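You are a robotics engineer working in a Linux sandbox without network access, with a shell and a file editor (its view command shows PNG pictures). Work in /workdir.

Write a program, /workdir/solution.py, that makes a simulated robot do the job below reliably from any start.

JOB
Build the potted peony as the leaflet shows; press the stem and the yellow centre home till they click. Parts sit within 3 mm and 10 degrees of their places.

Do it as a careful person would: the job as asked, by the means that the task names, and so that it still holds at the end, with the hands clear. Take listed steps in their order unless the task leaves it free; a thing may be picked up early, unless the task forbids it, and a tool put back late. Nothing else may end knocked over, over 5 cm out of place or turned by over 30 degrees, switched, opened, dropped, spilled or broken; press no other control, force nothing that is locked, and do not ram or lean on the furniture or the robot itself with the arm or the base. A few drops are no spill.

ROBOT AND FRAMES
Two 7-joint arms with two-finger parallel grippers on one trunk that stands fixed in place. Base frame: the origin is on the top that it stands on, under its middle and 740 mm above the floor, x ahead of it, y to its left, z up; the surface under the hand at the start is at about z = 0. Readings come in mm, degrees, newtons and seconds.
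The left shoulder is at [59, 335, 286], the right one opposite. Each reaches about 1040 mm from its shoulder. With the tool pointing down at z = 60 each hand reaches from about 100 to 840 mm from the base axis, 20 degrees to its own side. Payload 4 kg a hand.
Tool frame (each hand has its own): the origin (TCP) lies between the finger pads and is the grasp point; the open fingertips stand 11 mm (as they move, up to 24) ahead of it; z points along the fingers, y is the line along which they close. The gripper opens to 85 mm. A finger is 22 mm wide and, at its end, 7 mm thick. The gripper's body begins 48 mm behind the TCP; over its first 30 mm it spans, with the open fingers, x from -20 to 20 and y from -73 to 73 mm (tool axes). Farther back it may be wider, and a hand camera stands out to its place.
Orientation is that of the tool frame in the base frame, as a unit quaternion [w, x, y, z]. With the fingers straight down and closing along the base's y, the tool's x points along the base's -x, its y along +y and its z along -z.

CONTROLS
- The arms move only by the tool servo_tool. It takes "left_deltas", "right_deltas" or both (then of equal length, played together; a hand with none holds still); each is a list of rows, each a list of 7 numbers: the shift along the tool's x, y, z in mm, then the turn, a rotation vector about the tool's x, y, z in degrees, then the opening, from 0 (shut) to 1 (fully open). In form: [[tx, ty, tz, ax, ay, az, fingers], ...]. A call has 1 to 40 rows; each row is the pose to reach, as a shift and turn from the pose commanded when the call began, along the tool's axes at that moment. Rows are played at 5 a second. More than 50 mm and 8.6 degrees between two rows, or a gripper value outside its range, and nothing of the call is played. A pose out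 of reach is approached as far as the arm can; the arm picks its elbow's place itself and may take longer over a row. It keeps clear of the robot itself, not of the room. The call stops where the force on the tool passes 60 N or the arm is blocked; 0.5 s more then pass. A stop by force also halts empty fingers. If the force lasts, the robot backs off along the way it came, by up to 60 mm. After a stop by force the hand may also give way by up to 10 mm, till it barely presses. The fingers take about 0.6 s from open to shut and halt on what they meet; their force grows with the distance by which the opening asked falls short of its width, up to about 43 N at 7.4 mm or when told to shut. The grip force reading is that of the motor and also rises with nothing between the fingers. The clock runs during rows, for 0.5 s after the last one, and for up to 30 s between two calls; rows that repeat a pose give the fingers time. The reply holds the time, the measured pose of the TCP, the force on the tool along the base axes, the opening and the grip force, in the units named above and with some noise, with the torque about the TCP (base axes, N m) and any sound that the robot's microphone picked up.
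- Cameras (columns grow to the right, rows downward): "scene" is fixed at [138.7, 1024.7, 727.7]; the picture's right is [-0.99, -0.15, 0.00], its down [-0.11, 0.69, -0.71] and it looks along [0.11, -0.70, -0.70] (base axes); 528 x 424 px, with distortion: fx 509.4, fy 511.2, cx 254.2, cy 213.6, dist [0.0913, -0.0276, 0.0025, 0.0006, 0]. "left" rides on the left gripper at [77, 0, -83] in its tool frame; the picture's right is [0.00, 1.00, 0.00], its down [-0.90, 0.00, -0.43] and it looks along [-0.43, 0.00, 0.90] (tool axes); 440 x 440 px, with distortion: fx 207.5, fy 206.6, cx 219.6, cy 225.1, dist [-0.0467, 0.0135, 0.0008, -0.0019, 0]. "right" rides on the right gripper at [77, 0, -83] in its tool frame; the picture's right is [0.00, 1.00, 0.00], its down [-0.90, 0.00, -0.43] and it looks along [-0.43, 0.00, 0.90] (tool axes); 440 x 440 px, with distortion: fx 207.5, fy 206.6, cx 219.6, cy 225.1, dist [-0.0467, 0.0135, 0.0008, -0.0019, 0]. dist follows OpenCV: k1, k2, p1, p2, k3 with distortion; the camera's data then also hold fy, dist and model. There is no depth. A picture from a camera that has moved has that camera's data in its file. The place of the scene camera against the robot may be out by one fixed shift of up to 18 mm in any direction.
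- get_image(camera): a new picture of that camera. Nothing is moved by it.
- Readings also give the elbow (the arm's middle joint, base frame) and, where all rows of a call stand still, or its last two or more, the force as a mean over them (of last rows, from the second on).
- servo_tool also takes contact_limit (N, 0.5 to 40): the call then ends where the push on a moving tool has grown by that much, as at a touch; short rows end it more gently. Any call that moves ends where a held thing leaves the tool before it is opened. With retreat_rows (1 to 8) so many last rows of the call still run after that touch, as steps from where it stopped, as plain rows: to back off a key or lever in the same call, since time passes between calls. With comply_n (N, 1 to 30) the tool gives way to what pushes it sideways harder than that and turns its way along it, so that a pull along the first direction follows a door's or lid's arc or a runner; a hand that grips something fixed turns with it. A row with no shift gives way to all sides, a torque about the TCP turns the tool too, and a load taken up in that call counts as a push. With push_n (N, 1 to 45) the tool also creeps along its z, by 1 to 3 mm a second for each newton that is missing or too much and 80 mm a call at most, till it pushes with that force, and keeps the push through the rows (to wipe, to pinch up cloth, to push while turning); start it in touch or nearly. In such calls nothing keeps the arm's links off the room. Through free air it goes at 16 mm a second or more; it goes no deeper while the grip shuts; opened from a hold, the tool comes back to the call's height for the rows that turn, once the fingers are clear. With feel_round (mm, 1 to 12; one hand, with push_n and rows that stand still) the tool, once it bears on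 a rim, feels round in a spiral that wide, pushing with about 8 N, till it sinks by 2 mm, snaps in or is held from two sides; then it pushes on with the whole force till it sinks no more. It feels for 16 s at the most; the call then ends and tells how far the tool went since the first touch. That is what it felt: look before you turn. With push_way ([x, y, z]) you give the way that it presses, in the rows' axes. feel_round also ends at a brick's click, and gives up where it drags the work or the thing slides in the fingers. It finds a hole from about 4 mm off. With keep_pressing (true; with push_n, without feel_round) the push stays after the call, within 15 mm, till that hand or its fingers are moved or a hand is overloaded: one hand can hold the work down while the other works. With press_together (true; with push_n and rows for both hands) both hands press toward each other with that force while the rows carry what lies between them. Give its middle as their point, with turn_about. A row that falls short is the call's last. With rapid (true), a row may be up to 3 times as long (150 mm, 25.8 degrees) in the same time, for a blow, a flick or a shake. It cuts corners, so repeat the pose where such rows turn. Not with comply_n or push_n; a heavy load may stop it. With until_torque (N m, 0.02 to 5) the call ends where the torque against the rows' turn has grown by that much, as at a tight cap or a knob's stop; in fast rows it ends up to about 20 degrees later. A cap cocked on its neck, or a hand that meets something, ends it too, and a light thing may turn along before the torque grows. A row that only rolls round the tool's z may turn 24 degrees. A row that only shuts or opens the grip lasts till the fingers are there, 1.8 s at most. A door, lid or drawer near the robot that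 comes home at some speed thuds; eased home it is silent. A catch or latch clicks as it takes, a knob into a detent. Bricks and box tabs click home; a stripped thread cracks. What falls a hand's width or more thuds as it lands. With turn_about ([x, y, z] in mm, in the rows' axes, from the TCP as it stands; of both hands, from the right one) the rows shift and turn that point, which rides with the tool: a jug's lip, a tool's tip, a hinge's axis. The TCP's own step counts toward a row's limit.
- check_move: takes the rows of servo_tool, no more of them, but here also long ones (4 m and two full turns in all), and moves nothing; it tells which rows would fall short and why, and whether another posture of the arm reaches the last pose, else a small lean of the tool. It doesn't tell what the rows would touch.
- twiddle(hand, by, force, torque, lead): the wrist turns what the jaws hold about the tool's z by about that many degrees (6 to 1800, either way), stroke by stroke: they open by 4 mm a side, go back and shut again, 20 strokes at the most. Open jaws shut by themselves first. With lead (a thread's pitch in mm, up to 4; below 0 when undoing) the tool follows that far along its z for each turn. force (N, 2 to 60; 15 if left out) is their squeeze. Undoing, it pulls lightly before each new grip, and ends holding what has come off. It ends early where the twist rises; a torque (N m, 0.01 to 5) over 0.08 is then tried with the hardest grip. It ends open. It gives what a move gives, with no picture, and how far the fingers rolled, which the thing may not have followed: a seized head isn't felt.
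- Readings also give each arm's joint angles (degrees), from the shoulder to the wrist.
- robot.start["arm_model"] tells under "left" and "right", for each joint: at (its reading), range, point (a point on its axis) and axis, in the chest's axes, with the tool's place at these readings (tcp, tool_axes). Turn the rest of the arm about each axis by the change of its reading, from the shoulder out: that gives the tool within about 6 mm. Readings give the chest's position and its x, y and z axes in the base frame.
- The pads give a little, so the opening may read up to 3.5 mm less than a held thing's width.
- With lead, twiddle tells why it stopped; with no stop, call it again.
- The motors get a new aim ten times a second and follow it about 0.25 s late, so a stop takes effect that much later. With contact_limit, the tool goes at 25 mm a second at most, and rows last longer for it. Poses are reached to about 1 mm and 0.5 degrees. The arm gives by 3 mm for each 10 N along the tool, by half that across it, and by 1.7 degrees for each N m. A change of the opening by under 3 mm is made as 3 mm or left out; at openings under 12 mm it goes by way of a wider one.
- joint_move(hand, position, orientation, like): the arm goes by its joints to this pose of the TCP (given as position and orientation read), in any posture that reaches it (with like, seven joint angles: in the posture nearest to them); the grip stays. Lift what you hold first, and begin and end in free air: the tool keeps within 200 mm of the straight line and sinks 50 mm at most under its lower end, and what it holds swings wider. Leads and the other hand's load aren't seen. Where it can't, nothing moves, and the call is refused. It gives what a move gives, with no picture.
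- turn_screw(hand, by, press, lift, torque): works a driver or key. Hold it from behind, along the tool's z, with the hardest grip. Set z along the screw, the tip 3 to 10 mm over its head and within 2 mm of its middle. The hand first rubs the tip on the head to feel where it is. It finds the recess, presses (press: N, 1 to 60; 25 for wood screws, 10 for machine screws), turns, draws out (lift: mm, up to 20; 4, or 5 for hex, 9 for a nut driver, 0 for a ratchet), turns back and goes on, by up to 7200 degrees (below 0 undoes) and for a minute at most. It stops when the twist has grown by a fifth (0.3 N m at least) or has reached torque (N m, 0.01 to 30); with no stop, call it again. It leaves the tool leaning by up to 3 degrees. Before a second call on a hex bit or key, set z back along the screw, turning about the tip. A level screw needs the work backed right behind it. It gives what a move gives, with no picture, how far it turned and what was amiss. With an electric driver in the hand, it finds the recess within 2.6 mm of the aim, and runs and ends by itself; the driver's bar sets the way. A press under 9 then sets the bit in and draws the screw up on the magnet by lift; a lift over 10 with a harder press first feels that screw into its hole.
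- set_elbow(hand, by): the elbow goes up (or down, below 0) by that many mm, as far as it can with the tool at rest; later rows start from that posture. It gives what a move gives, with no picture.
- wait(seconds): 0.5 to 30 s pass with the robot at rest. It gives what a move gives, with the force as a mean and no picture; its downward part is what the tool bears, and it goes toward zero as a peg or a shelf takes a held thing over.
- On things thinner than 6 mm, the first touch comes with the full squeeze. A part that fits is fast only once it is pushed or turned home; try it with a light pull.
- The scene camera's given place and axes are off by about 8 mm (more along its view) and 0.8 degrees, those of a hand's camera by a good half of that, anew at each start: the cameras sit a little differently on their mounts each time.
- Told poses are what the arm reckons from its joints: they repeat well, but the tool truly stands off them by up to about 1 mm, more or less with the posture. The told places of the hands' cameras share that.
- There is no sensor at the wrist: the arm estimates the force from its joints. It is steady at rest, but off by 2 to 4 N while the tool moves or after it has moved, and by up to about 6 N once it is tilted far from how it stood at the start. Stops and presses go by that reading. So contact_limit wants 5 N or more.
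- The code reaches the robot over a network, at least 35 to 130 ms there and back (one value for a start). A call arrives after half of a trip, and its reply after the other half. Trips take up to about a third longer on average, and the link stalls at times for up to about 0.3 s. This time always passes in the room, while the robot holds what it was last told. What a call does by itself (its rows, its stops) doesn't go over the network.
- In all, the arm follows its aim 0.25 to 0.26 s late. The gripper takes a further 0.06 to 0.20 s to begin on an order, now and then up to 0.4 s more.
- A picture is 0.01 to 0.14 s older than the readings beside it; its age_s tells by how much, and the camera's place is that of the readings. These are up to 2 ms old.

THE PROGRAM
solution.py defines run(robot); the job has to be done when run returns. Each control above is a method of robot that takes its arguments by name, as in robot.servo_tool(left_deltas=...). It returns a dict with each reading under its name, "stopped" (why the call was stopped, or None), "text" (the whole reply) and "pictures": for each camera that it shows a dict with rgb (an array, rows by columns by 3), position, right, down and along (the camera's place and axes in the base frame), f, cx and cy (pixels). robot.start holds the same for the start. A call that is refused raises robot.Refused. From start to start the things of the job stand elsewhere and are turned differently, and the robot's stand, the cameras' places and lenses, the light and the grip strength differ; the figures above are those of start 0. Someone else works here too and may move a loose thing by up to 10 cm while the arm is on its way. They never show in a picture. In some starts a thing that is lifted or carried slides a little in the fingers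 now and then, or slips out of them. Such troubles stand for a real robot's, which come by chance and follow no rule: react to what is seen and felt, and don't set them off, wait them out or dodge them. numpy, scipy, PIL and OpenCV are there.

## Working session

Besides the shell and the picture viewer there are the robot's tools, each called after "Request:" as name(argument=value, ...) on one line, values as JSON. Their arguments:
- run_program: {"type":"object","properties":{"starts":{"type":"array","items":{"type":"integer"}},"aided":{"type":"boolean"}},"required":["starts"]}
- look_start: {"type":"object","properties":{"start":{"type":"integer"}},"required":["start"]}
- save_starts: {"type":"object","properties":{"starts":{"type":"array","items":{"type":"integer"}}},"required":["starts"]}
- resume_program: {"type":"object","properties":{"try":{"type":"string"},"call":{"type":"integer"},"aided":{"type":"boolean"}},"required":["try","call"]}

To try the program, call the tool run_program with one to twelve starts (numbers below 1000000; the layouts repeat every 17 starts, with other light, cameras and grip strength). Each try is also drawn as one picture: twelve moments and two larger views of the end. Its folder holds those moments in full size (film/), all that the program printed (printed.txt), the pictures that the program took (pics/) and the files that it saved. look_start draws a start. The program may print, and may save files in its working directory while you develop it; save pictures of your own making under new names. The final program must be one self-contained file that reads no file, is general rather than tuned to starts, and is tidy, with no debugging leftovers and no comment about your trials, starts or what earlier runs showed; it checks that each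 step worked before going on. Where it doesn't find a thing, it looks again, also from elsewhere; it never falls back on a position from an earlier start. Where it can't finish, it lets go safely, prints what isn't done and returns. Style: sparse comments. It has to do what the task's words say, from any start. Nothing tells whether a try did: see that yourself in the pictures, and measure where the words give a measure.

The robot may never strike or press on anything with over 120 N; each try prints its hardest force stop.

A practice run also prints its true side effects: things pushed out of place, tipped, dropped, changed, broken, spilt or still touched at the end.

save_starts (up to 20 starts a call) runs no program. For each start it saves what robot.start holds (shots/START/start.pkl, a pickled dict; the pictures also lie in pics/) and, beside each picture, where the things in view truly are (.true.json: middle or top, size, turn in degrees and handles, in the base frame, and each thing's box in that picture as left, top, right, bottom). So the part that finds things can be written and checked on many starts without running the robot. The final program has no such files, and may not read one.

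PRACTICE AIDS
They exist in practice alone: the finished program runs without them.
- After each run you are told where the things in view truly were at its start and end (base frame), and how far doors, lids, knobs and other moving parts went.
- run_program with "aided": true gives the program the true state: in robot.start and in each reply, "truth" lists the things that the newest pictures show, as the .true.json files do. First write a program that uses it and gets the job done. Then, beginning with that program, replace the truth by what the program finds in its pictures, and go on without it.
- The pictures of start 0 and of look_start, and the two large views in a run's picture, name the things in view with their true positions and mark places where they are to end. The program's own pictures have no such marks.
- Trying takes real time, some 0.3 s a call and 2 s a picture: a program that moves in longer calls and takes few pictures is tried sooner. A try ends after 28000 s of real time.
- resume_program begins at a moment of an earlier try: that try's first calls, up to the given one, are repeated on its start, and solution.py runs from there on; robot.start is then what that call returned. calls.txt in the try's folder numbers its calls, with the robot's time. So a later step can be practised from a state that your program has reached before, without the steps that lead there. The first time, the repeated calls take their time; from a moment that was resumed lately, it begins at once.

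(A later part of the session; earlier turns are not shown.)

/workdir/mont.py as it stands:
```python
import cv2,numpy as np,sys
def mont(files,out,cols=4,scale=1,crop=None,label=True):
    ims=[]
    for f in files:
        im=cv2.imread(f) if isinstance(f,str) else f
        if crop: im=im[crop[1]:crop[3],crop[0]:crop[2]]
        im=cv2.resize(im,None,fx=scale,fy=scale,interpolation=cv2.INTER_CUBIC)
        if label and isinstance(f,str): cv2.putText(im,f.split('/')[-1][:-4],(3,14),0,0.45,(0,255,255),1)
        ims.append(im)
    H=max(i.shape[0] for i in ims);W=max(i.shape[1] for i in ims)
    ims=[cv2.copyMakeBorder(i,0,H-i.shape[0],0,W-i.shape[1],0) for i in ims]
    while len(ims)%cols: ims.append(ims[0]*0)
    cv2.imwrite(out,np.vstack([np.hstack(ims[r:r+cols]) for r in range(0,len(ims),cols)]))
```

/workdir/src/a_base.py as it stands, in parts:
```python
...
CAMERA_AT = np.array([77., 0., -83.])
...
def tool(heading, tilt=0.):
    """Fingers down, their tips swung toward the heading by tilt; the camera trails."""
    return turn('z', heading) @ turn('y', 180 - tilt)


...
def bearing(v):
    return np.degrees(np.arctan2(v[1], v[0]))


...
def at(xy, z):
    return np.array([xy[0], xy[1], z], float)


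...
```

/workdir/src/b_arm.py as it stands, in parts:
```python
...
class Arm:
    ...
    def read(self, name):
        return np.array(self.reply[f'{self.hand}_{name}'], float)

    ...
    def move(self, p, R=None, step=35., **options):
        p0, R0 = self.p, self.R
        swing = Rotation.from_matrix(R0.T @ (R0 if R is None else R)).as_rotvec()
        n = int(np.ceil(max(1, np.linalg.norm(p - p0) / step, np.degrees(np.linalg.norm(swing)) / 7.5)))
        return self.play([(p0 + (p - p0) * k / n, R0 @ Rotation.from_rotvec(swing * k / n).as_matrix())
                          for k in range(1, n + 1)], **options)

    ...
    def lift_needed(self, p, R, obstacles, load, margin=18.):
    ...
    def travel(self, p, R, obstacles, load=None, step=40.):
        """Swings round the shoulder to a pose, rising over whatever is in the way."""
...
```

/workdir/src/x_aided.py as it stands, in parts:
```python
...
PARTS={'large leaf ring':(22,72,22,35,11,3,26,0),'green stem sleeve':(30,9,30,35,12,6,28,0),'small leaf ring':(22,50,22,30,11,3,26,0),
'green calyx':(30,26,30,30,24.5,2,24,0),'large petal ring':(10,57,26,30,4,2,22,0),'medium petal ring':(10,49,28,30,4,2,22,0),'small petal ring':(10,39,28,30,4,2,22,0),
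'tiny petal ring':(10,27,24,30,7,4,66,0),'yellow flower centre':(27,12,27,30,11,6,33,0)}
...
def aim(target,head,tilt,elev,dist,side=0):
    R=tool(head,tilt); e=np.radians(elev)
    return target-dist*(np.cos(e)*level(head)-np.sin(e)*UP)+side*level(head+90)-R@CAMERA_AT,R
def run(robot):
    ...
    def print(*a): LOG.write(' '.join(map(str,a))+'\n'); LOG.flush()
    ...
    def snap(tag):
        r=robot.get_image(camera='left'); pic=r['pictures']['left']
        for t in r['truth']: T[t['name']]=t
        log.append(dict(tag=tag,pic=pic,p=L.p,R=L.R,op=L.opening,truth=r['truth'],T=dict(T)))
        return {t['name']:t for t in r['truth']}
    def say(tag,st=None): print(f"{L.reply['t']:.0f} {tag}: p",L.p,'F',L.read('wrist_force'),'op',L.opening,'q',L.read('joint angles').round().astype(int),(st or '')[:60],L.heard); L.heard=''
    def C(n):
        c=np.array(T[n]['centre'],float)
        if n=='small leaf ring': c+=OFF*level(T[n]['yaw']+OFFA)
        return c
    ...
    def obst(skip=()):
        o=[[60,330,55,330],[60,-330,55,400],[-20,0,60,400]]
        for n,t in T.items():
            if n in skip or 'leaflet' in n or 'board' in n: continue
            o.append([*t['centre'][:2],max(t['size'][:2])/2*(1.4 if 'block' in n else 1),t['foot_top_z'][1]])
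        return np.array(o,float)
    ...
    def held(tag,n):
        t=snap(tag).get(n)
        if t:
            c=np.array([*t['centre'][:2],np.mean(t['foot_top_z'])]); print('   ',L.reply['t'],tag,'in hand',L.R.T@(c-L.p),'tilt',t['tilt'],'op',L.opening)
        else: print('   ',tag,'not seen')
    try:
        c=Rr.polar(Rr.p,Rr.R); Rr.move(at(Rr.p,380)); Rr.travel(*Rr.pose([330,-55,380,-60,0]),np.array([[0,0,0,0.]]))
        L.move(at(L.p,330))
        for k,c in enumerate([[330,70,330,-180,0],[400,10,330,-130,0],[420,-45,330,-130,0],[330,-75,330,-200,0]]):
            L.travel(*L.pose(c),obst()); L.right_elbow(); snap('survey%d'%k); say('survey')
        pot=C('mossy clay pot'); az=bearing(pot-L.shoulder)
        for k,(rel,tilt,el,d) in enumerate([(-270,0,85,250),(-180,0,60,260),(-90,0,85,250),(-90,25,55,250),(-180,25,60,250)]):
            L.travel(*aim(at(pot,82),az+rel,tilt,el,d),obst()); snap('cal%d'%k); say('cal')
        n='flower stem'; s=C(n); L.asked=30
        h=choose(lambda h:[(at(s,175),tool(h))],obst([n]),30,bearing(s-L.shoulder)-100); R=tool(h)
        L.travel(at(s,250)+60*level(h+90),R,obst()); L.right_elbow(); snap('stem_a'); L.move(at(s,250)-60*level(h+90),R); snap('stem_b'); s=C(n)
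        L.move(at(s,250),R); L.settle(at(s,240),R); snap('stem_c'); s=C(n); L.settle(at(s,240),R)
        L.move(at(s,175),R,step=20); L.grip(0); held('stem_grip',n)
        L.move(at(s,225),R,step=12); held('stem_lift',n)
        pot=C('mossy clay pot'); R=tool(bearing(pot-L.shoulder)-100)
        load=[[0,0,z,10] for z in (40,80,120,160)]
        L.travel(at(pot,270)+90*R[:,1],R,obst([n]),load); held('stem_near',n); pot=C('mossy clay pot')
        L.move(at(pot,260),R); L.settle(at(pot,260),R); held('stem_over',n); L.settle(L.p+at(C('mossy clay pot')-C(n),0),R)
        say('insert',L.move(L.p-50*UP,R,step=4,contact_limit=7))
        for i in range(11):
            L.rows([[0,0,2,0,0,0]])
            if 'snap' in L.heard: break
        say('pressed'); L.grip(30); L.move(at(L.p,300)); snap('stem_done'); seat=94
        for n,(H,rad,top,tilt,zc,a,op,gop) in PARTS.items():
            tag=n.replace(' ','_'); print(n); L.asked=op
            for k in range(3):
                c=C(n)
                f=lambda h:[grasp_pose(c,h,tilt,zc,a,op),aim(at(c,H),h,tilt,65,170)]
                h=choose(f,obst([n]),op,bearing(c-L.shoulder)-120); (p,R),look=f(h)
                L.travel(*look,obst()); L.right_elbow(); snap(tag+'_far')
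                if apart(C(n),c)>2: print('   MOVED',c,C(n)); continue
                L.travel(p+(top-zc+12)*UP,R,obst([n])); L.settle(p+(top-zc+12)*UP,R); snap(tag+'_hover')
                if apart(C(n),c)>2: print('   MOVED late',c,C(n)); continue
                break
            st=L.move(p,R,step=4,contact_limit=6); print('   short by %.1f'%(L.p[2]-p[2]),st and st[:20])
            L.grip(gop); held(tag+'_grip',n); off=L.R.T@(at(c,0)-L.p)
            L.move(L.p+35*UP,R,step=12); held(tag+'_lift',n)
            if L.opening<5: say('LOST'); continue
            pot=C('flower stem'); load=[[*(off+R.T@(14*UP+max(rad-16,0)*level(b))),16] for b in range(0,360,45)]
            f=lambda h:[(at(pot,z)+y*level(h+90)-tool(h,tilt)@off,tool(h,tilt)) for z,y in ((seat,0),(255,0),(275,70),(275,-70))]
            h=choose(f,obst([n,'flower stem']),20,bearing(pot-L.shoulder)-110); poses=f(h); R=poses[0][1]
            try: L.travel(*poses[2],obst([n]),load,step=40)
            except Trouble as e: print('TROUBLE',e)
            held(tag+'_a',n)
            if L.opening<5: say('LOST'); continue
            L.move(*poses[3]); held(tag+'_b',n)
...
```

```bash
cd /workdir; for d in runs/01[0-5]*; do echo == $d; grep -E '!!|LOST|MOVED|TROUBLE|not seen|pressed|touch' $d/log.txt | cut -c1-190; done
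```

```text
== runs/010_start0
   !! t 84.2 [349.9, 379.8, 222.6] 8.0 None ['heard: snap']
84 pressed: p [349.9 379.8 222.6] F [-5.3 -2.5 25.9] op 8.0 q [-13   4  -4 119   0  57 -80]  heard: snap
   !! t 315.0 [118.8, 573.7, 131.1] 22.4 None ['heard: thud, thud']
   !! t 408.6 [349.4, 388.2, 276.6] 23.9 stopped in row 4 (left hand): the force on the tool changed by as much as was asked; the commanded pose now lies on the row's line, as far along as t
421 touch: p [348.  380.8 290. ] F [-0.9 -0.4  1.2] op 0.0 q [ 11  -1  21 111   1  70 -71] stopped in row 6 (left hand): the force on the tool changed  
430 pressed: p [349.7 381.1 289.9] F [-8.1 -1.2 50.8] op 0.0 q [ 11  -1  21 111   0  69 -71]  
== runs/010_start1
   !! t 76.5 [343.1, 220.4, 222.6] 8.0 None ['heard: snap']
76 pressed: p [343.1 220.4 222.6] F [-1.7 -0.3 18.2] op 8.0 q [ 15   6  -6 118   1  57 -80]  heard: snap
   !! t 107.4 [347.0, 224.5, 271.5] 22.8 None ['heard: thud']
   !! t 380.1 [346.3, 226.0, 275.7] 23.6 stopped in row 4 (left hand): the force on the tool changed by as much as was asked; the commanded pose now lies on the row's line, as far along as t
392 touch: p [342.3 220.9 289.9] F [0.7 1.  1.4] op 0.0 q [ 11   1 -10 109   0  70 -70] stopped in row 6 (left hand): the force on the tool changed  
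401 pressed: p [343.4 220.2 289.4] F [-6.   5.2 48.9] op 0.0 q [ 11   1 -10 109   0  69 -70]  
== runs/010_start2
   !! t 75.8 [345.1, 383.1, 223.4] 8.0 None ['heard: snap']
76 pressed: p [345.1 383.1 223.4] F [-3.2  1.4 13.7] op 8.0 q [-25   4 -15 119   1  56 -82]  heard: snap
   !! t 389.4 [346.5, 392.6, 275.2] 24.1 stopped in row 4 (left hand): the force on the tool changed by as much as was asked; the commanded pose now lies on the row's line, as far along as t
401 touch: p [345.2 384.3 290. ] F [-1.5 -0.4  2.3] op 0.0 q [ -1  -1  10 111   0  70 -70] stopped in row 6 (left hand): the force on the tool changed  
409 pressed: p [346.8 384.4 289.6] F [-8.3 -2.8 50.4] op 0.0 q [ -1  -1  10 111   0  69 -70]  
== runs/010_start5
   !! t 81.3 [428.1, 191.7, 223.4] 8.2 None ['heard: snap']
81 pressed: p [428.1 191.7 223.4] F [-3.9  0.4 23.4] op 8.2 q [ 17  17  -5 103   1  60 -81]  heard: snap
   !! t 399.1 [427.4, 191.4, 290.6] 0.0 stopped in row 6 (left hand): the force on the tool changed by as much as was asked; the commanded pose now lies on the row's line, as far along as th
399 touch: p [427.4 191.4 290.6] F [-1.2 -0.9 -1.1] op 0.0 q [ 17  13  -4  95   1  72 -71] stopped in row 6 (left hand): the force on the tool changed  heard: snap
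407 pressed: p [428.7 191.2 290.1] F [-7.1  1.8 38.9] op 0.0 q [ 17  12  -4  96   1  71 -71]  
== runs/010_start6
   !! t 76.8 [444.6, 303.0, 222.8] 8.0 None ['heard: snap']
77 pressed: p [444.6 303.  222.8] F [-2.   1.3 15.8] op 8.0 q [ -3  16  -8 104   2  60 -83]  heard: snap
   !! t 381.4 [446.7, 310.4, 275.5] 23.6 stopped in row 5 (left hand): the force on the tool changed by as much as was asked; the commanded pose now lies on the row's line, as far along as t
391 touch: p [444.3 303.8 290. ] F [-0.4  0.2  1.9] op 0.0 q [ -7  12 -13  96   3  72 -73] stopped in row 6 (left hand): the force on the tool changed  
399 pressed: p [445.6 303.5 289.8] F [-6.8  0.8 43.3] op 0.0 q [ -6  12 -13  97   3  70 -73]  
== runs/010_start8
   !! t 74.4 [379.0, 378.2, 223.5] 7.9 None ['heard: snap']
74 pressed: p [379.  378.2 223.5] F [-4.2 -1.5 15.2] op 7.9 q [-16   8  -8 115   2  57 -81]  heard: snap
   !! t 376.3 [378.3, 384.2, 276.1] 23.6 stopped in row 5 (left hand): the force on the tool changed by as much as was asked; the commanded pose now lies on the row's line, as far along as t
387 touch: p [376.2 377.  290.6] F [-0.2 -0.3  0.3] op 0.0 q [ 11   3  21 107  -1  70 -69] stopped in row 5 (left hand): the force on the tool changed  
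395 pressed: p [377.  377.4 290.2] F [-8.2 -1.6 47.4] op 0.0 q [ 11   2  21 108  -1  70 -68]  
```

```bash
cd /workdir; cat > trk.py <<'E'
import pickle,sys,numpy as np
for d in sys.argv[1:]:
    lg=pickle.load(open(d+'/log.pkl','rb')); last={}
    print(d)
    for e in lg:
        for t in e['truth']:
            if t['name'] in('peony leaflet','drilled block'):
                k=(tuple(t['centre']),t['yaw'],t['tilt'])
                if last.get(t['name'],(0,0))[0]!=k: print('  ',e['tag'],t['name'],k,'last seen at',last.get(t['name'],(0,0))[1])
                last[t['name']]=(k,e['tag'])
E
python3 trk.py runs/010_start{0,1,2,5,6,8}; grep -n -B8 -A3 'thud' runs/010_start1/log.txt | cut -c1-170; grep -n -B6 -A2 'thud' runs/010_start0/log.txt | cut -c1-170; awk '$2>300 && $2<320' runs/010_start0/calls.txt
```

```text
runs/010_start0
   survey0 drilled block ((417.0, 503.0, 17.0), -103.0, 0) last seen at 0
   survey1 peony leaflet ((613.0, 424.0, 133.0), -91.0, 0) last seen at 0
   large_petal_ring_far peony leaflet ((622.0, 418.0, 133.0), -88.0, 0) last seen at green_calyx_done
   large_petal_ring_a peony leaflet ((471.0, 572.0, 162.0), -108.0, 40) last seen at large_petal_ring_lift
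   large_petal_ring_a drilled block ((408.0, 511.0, 17.0), -112.0, 0) last seen at green_calyx_done
   large_petal_ring_b peony leaflet ((451.0, 582.0, 154.0), -104.0, 54) last seen at large_petal_ring_a
   large_petal_ring_over peony leaflet ((445.0, 599.0, 136.0), -96.0, 69) last seen at large_petal_ring_b
   large_petal_ring_seat peony leaflet ((445.0, 602.0, 131.0), -94.0, 72) last seen at large_petal_ring_over
   medium_petal_ring_seat peony leaflet ((442.0, 606.0, 123.0), -92.0, 77) last seen at medium_petal_ring_over
   medium_petal_ring_done peony leaflet ((442.0, 606.0, 122.0), -92.0, 77) last seen at medium_petal_ring_seat
runs/010_start1
   survey0 drilled block ((309.0, 369.0, 17.0), -81.0, 0) last seen at 0
   survey1 peony leaflet ((594.0, 220.0, 133.0), -90.0, 0) last seen at 0
   large_leaf_ring_a peony leaflet ((455.0, -38.0, 133.0), -47.0, 0) last seen at large_leaf_ring_lift
   green_stem_sleeve_far peony leaflet ((475.0, -20.0, 133.0), -53.0, 0) last seen at large_leaf_ring_done
   green_stem_sleeve_hover peony leaflet ((498.0, -16.0, 133.0), -59.0, 0) last seen at green_stem_sleeve_far
   green_stem_sleeve_grip peony leaflet ((505.0, -20.0, 133.0), -59.0, 0) last seen at green_stem_sleeve_hover
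   green_stem_sleeve_a peony leaflet ((550.0, 36.0, 133.0), -75.0, 0) last seen at green_stem_sleeve_lift
   large_petal_ring_a peony leaflet ((571.0, 60.0, 133.0), -81.0, 0) last seen at green_calyx_done
runs/010_start2
   survey0 drilled block ((268.0, 521.0, 17.0), -106.0, 0) last seen at 0
   survey1 peony leaflet ((644.0, 370.0, 133.0), -90.0, 0) last seen at 0
   green_stem_sleeve_far peony leaflet ((648.0, 367.0, 133.0), -89.0, 0) last seen at large_leaf_ring_done
   green_stem_sleeve_a peony leaflet ((654.0, 511.0, 133.0), -90.0, 0) last seen at green_stem_sleeve_lift
runs/010_start5
   survey1 drilled block ((406.0, 307.0, 17.0), -77.0, 0) last seen at 0
   survey1 peony leaflet ((641.0, 260.0, 133.0), -88.0, 0) last seen at 0
   green_stem_sleeve_a peony leaflet ((650.0, 313.0, 133.0), -89.0, 0) last seen at large_leaf_ring_done
runs/010_start6
   survey0 drilled block ((418.0, 508.0, 17.0), -89.0, 0) last seen at 0
   survey1 peony leaflet ((646.0, 349.0, 133.0), -89.0, 0) last seen at 0
runs/010_start8
   survey0 drilled block ((383.0, 504.0, 17.0), -104.0, 0) last seen at 0
   survey1 peony leaflet ((628.0, 336.0, 133.0), -90.0, 0) last seen at 0
21-    91.8 large_leaf_ring_grip in hand [ 8.7  0.7 24.1] tilt 0 op 18.0
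22-    93.0 large_leaf_ring_lift in hand [ 7.9  0.6 24.5] tilt 0 op 18.0
23-   heading (-110, 23, 39, 104)
24-    98.2 large_leaf_ring_a in hand [ 9.9  0.2 22.8] tilt 8 op 16.8
25-    99.7 large_leaf_ring_b in hand [10.2  0.4 23. ] tilt 8 op 16.8
26-    104.3 large_leaf_ring_over in hand [10.4 -0.5 23.1] tilt 8 op 16.8
27-   error [  1.   1. 114.]
28-106 down; foot 235.3: p [346.3 223.8 271. ] F [-0.7 -0.9  1.2] op 16.8 q [-12  20 -11 101 -21  85 -40] stopped in row 6 (left hand): the force on the tool changed  
29:   !! t 107.4 [347.0, 224.5, 271.5] 22.8 None ['heard: thud']
30-   left ([342.0, 220.0, 105.0], 0, [94.0, 116.0]) stem [342. 220. 152.]
31-green stem sleeve
32-   heading (-240, 49, 16, 148)
33-   short by 0.5 None
34-    127.4 green_stem_sleeve_grip in hand [ 3.7 -0.3 23.5] tilt 0 op 15.6
35-    128.7 green_stem_sleeve_lift in hand [ 3.4 -0.1 23.9] tilt 1 op 15.6
36-   heading (-110, 23, 28, 112)
37-    135.3 green_stem_sleeve_a in hand [ 3.6 -0.2 23.8] tilt 1 op 15.6
38-    136.9 green_stem_sleeve_b in hand [ 3.8 -0.1 23.9] tilt 1 op 15.6
39-    141.6 green_stem_sleeve_over in hand [ 4.6 -0.2 23.7] tilt 1 op 15.6
40-   error [  1.   0. 119.]
41:148 down; foot 115.7: p [348.5 227.7 153. ] F [-0.1  0.5  1.5] op 15.6 q [ 15  32  27 112 -35  75 -16] stopped in row 29 (left hand): the force on the tool changed hea
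42-   left ([342.0, 220.0, 131.0], 0, [116.0, 146.0]) stem [342. 220. 152.]
43-small leaf ring
44-   heading (-120, 40, 30, 138)
86-    303.3 medium_petal_ring_over in hand [ 5.2 -0.  17.5] tilt 1 op 16.7
87-   error [  0.   0. 117.]
88-306 down; foot 208.9: p [348.2 385.3 240.6] F [ 0.8 -0.1  1.7] op 16.7 q [  2  20  48 110 -31  85 -22] stopped in row 11 (left hand): the force on the tool changed 
89-   left ([348.0, 381.0, 223.0], 2, [206.0, 239.0]) stem [348. 381. 152.]
90-small petal ring
91-   heading (-120, 53, 127, 340)
92:   !! t 315.0 [118.8, 573.7, 131.1] 22.4 None ['heard: thud, thud']
93-   short by 2.0 stopped in row 9 (le
94-    327.8 small_petal_ring_grip in hand [ 5.5  0.  17.4] tilt 0 op 17.3
95-    329.1 small_petal_ring_lift in hand [ 6.2 -0.2 17.3] tilt 0 op 17.3
96-   heading (-110, 27, 4, 163)
97-    334.0 small_petal_ring_a in hand [ 6.2  0.5 17.1] tilt 1 op 17.3
98-    336.5 small_petal_ring_b in hand [ 5.5  0.4 17.3] tilt 1 op 17.3
99-    341.3 small_petal_ring_over in hand [ 6.3 -0.1 16.9] tilt 0 op 17.3
100-   error [  0.   1. 117.]
101:344 down; foot 217.8: p [349.2 384.9 249.6] F [-0.8 -1.1  4.2] op 17.3 q [-48  17 -18 107 -18  77 -43] stopped in row 8 (left hand): the force on the tool changed  he
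102-   left ([348.0, 381.0, 232.0], 0, [218.0, 246.0]) stem [348. 381. 152.]
103-tiny petal ring
236 300.8 s servo_tool
237 301.7 s servo_tool
238 302.5 s servo_tool
239 303.3 s servo_tool
240 303.4 s get_image
241 306.5 s servo_tool
242 306.6 s get_image
243 307.8 s servo_tool
244 309.6 s servo_tool
245 310.6 s servo_tool
246 311.4 s servo_tool
247 311.6 s get_image
248 315.0 s servo_tool
249 318.4 s joint_move
250 318.6 s get_image
251 319.9 s servo_tool
```

View /workdir/runs/010_start0/film.png

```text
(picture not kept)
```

```bash
cd /workdir; cat > stat1.py <<'E'
import re,sys,collections
D=collections.defaultdict(list)
for d in sys.argv[1:]:
    cur='stem'; row={}
    for l in open(d+'/log.txt'):
        if re.match(r'[a-z]+ [a-z]+',l) and not l.startswith('TROUBLE'): cur=l.strip()
        m=re.search(r'short by (\S+)',l)
        if m: short=m.group(1)
        m=re.search(r'_(grip|over) in hand \[(.*)\] tilt (\d+) op (\S+)',l)
        if m and cur!='stem': row[m.group(1)]=(m.group(2).split(),m.group(3),m.group(4))
        m=re.search(r'foot (\S+):',l)
        if m: D[cur].append('s%s t%s/%s o%s f%s'%(short,row['grip'][1],row['over'][1],row['over'][2],m.group(1)))
for k,v in D.items(): print('%-21s'%k,' | '.join(v))
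E
python3 stat1.py runs/010_start{0,1,2,5,6,8}; python3 - <<'E'
import pickle,cv2,sys
sys.path.insert(0,'/workdir')
from mont import *
lg={e['tag']:e for e in pickle.load(open('/workdir/runs/010_start6/log.pkl','rb'))}
ims=[]
for t in ['survey0','survey1','survey2','survey3','cal0','cal3','stem_a','stem_near','large_leaf_ring_a','green_stem_sleeve_far','green_stem_sleeve_a','large_petal_ring_a','tiny_petal_ring_hover','tiny_petal_ring_a','yellow_flower_centre_far','yellow_flower_centre_a']:
    im=lg[t]['pic']['rgb'][...,::-1].copy(); im=cv2.rotate(im,cv2.ROTATE_180); cv2.putText(im,t,(3,14),0,0.45,(0,255,255),1); ims.append(im)
mont(ims,'/workdir/v/a.png',4)
E
```

```text
large leaf ring       s-0.7 t0/0 o17.7 f94.1 | s-0.4 t0/8 o16.8 f235.3 | s-0.1 t0/0 o16.8 f94.1 | s-0.6 t0/0 o17.7 f93.9 | s-0.4 t0/1 o17.5 f93.7 | s-0.4 t0/1 o16.8 f93.0
green stem sleeve     s0.1 t0/0 o16.7 f116.2 | s0.5 t0/1 o15.6 f115.7 | s-0.5 t0/5 o16.4 f116.1 | s0.0 t0/1 o16.7 f116.2 | s0.3 t0/0 o16.3 f116.1 | s0.4 t0/0 o16.3 f116.6
small leaf ring       s0.2 t0/0 o18.1 f146.1 | s-0.2 t0/0 o17.6 f146.3 | s-0.7 t0/0 o16.8 f146.0 | s0.5 t0/0 o17.7 f146.0 | s-0.2 t0/1 o17.9 f146.1 | s-1.0 t0/0 o16.8 f146.4
green calyx           s2.7 t4/5 o17.3 f228.1 | s2.1 t1/1 o16.8 f168.0 | s2.3 t0/3 o16.8 f168.7 | s2.8 t0/1 o16.7 f168.2 | s2.9 t0/0 o16.7 f168.1 | s2.7 t1/0 o18.0 f168.6
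large petal ring      s2.0 t1/4 o17.7 f221.6 | s1.7 t0/2 o16.8 f198.3 | s1.5 t0/0 o16.8 f197.9 | s1.7 t0/1 o16.7 f198.0 | s1.6 t0/1 o17.9 f198.1 | s1.3 t0/1 o18.0 f198.4
medium petal ring     s2.1 t0/1 o16.7 f208.9 | s1.5 t0/1 o16.4 f207.9 | s1.2 t0/0 o17.1 f208.3 | s1.3 t0/1 o17.3 f208.1 | s2.0 t0/0 o17.9 f207.9 | s1.8 t0/0 o17.2 f207.9
small petal ring      s2.0 t0/0 o17.3 f217.8 | s2.0 t0/0 o17.6 f218.1 | s2.1 t0/1 o17.1 f218.2 | s1.5 t0/0 o16.7 f218.0 | s1.6 t0/0 o16.7 f218.1 | s2.0 t0/0 o16.8 f218.3
tiny petal ring       s-0.4 t0/0 o53.6 f236.0 | s0.2 t0/1 o52.4 f235.8 | s0.5 t0/1 o53.5 f236.5 | s0.5 t0/1 o54.1 f236.1 | s0.3 t0/0 o53.6 f235.0 | s-0.2 t0/0 o52.4 f235.2
yellow flower centre  s1.3 t0/1 o23.9 f239.8 | s0.3 t0/1 o23.6 f239.6 | s-0.3 t0/1 o24.1 f239.6 | s-0.2 t0/0 o23.1 f240.6 | s-0.3 t0/0 o23.6 f239.7 | s-0.1 t0/0 o23.6 f239.8
```

View /workdir/v/a.png

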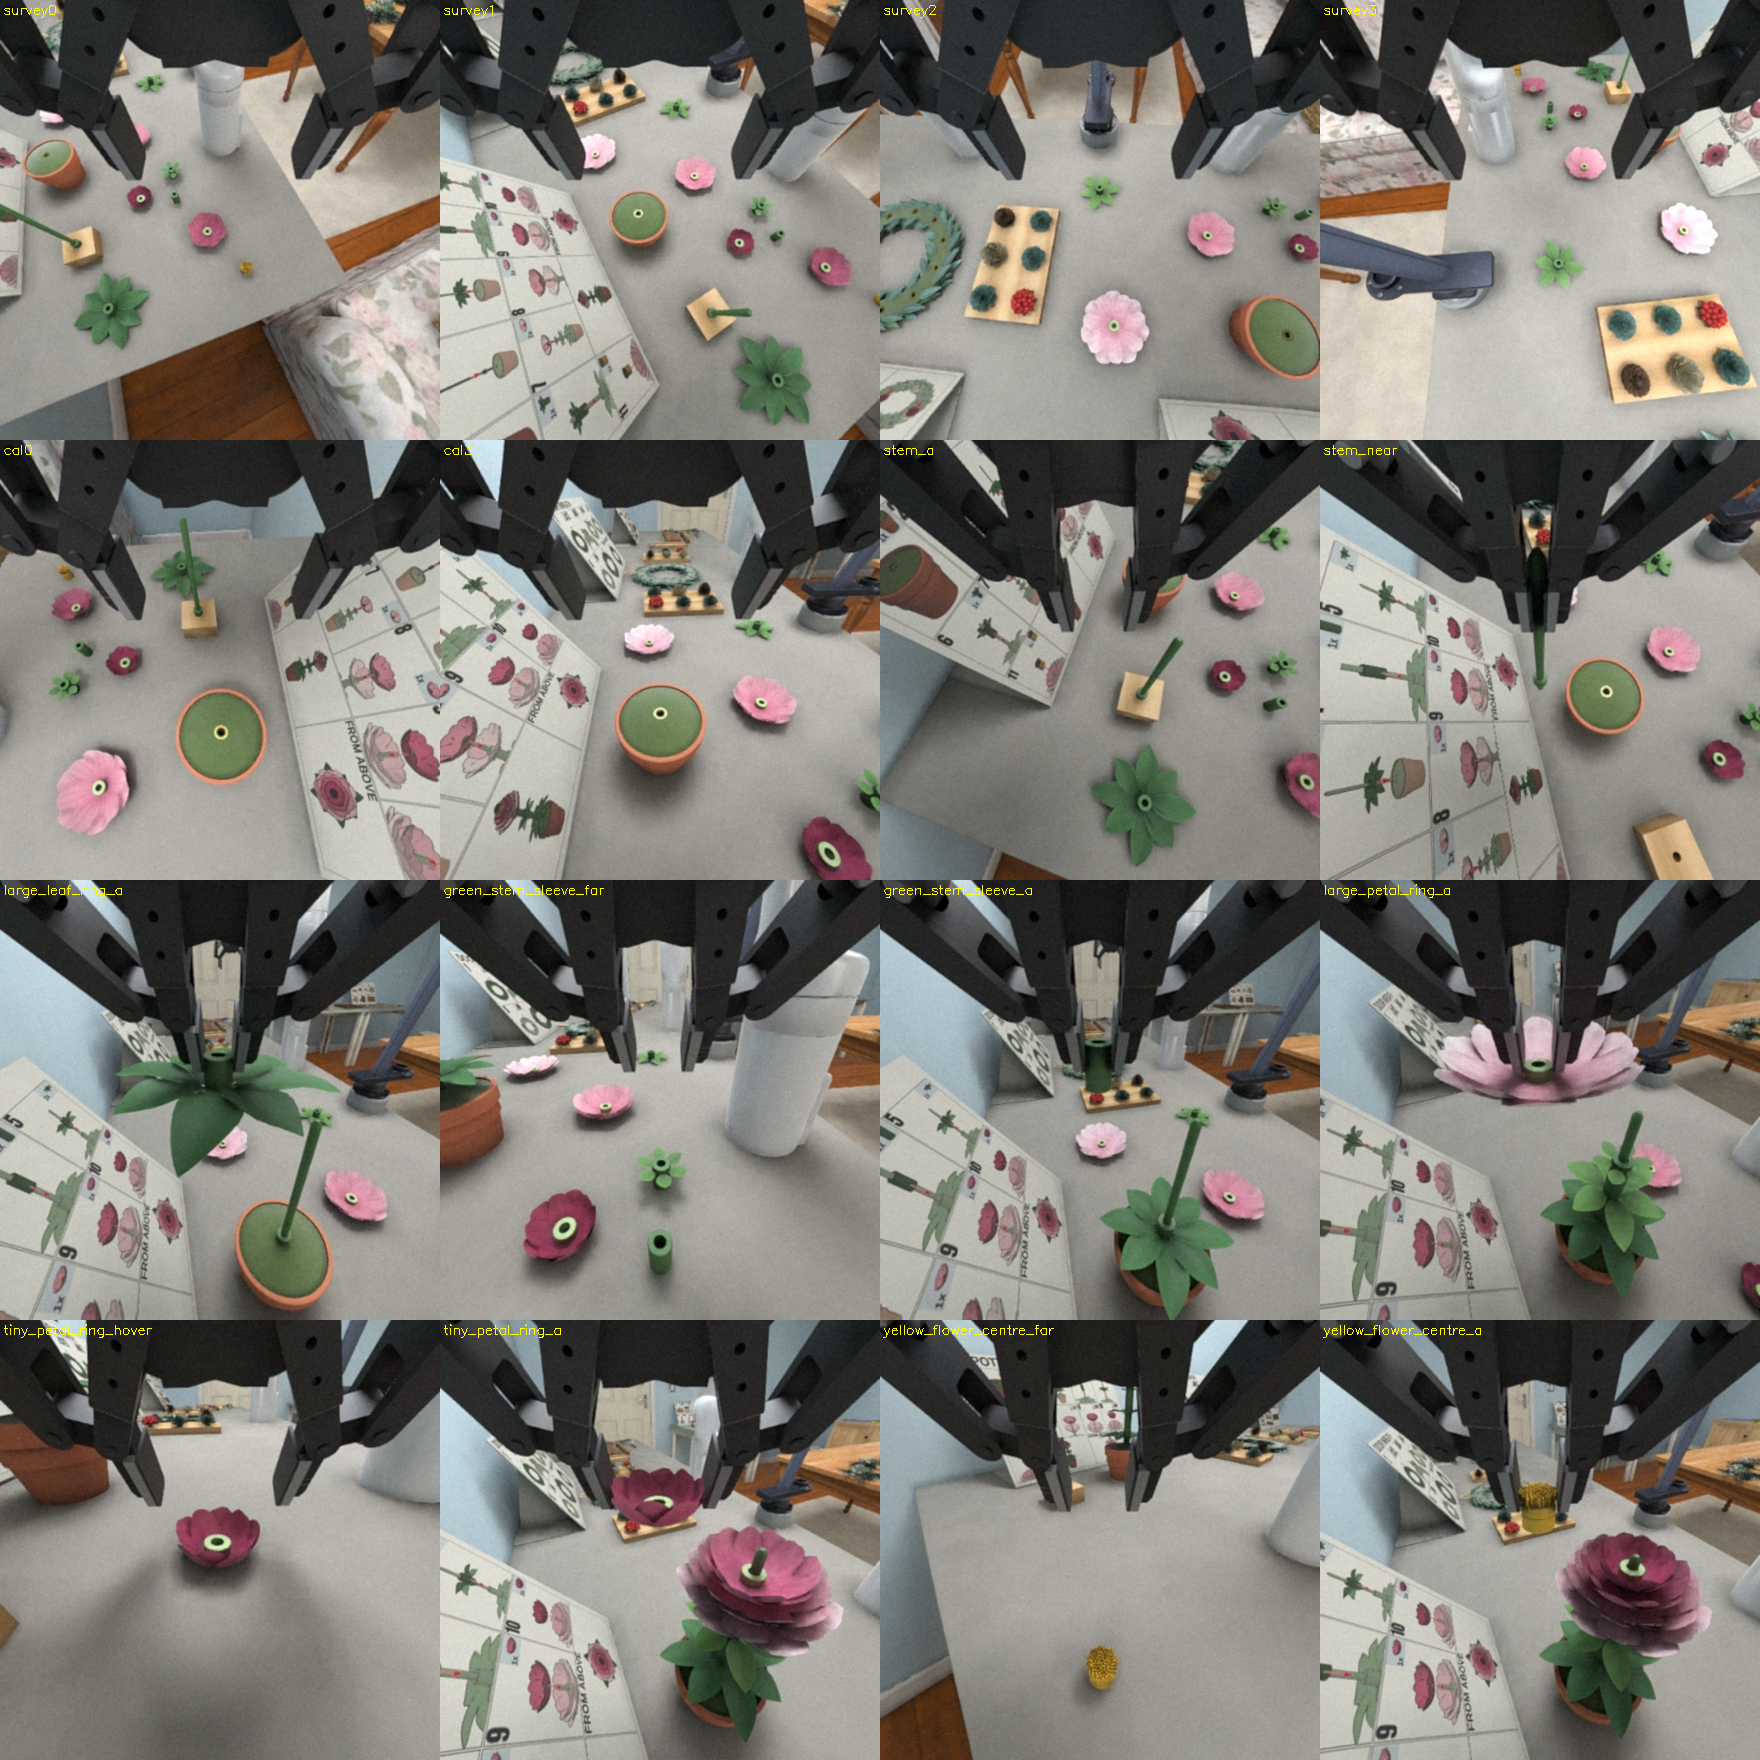

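```bash
cd /workdir; python3 - <<'E'
s=open('src/x_aided.py').read()
s=s.replace("        o=[[60,330,55,330],[60,-330,55,400],[-20,0,60,400]]\n","""        o=[[60,330,55,330],[60,-330,55,400],[-20,0,70,400]]
        if 'peony leaflet' in T:
            lx,ly,_=T['peony leaflet']['centre']
            o+=[[lx-96+22+dx,y,22,min(270,2*dx+40)] for dx in range(0,170,20) for y in np.arange(-195,200,30)+ly]
""")
a=s.index("        for k,c in enumerate([[330,70"); b=s.index("        n='flower stem'; s=C(n)")
s=s[:a]+"""        for k,(y,hd) in enumerate([(690,-90),(510,-95),(330,-110),(150,-130),(-30,-150)]):
            R=tool(hd); L.travel(np.array([365,y,420.])-R@CAMERA_AT,R,obst()); snap('survey%d'%k); say('survey')
        pot=C('mossy clay pot'); az=bearing(pot-L.shoulder)
        for k,(rel,tilt,el) in enumerate([(-280,0,90),(-280,25,50),(-180,0,90),(-180,25,55),(-80,0,90),(-80,25,50)]):
            for d in range(170,400,10):
                ps=aim(at(pot,82),az+rel,tilt,el,d)
                if L.lift_needed(*ps,obst(),None)<=0: break
            L.travel(*ps,obst()); snap('cal%d'%k); say('cal %d'%d)
"""+s[b:]
s=s.replace("aim(at(c,H),h,tilt,65,170)]","aim(at(c,H),h,tilt,58,150,-50),aim(at(c,H),h,tilt,58,150,50)]").replace("(p,R),look=f(h)","(p,R),look,look2=f(h)")
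s=s.replace("snap(tag+'_far')\n","snap(tag+'_far'); L.travel(*look2,obst()); snap(tag+'_far2')\n")
s=s.replace("'green calyx':(30,26,30,30,24.5,2,24,0)","'green calyx':(30,26,30,30,25.5,1,24,0)")
s=s.replace("say('LOST'); continue","say('LOST'); robot.wait(seconds=2); L.move(at(L.p,380)); L.move(L.p,tool(h)); print('   lost',snap(tag+'_lost').get(n)); continue")
open('src/x_aided.py','w').write(s)
E
cat src/a_base.py src/b_arm.py src/x_aided.py > solution.py
```

```text
(no output)
```

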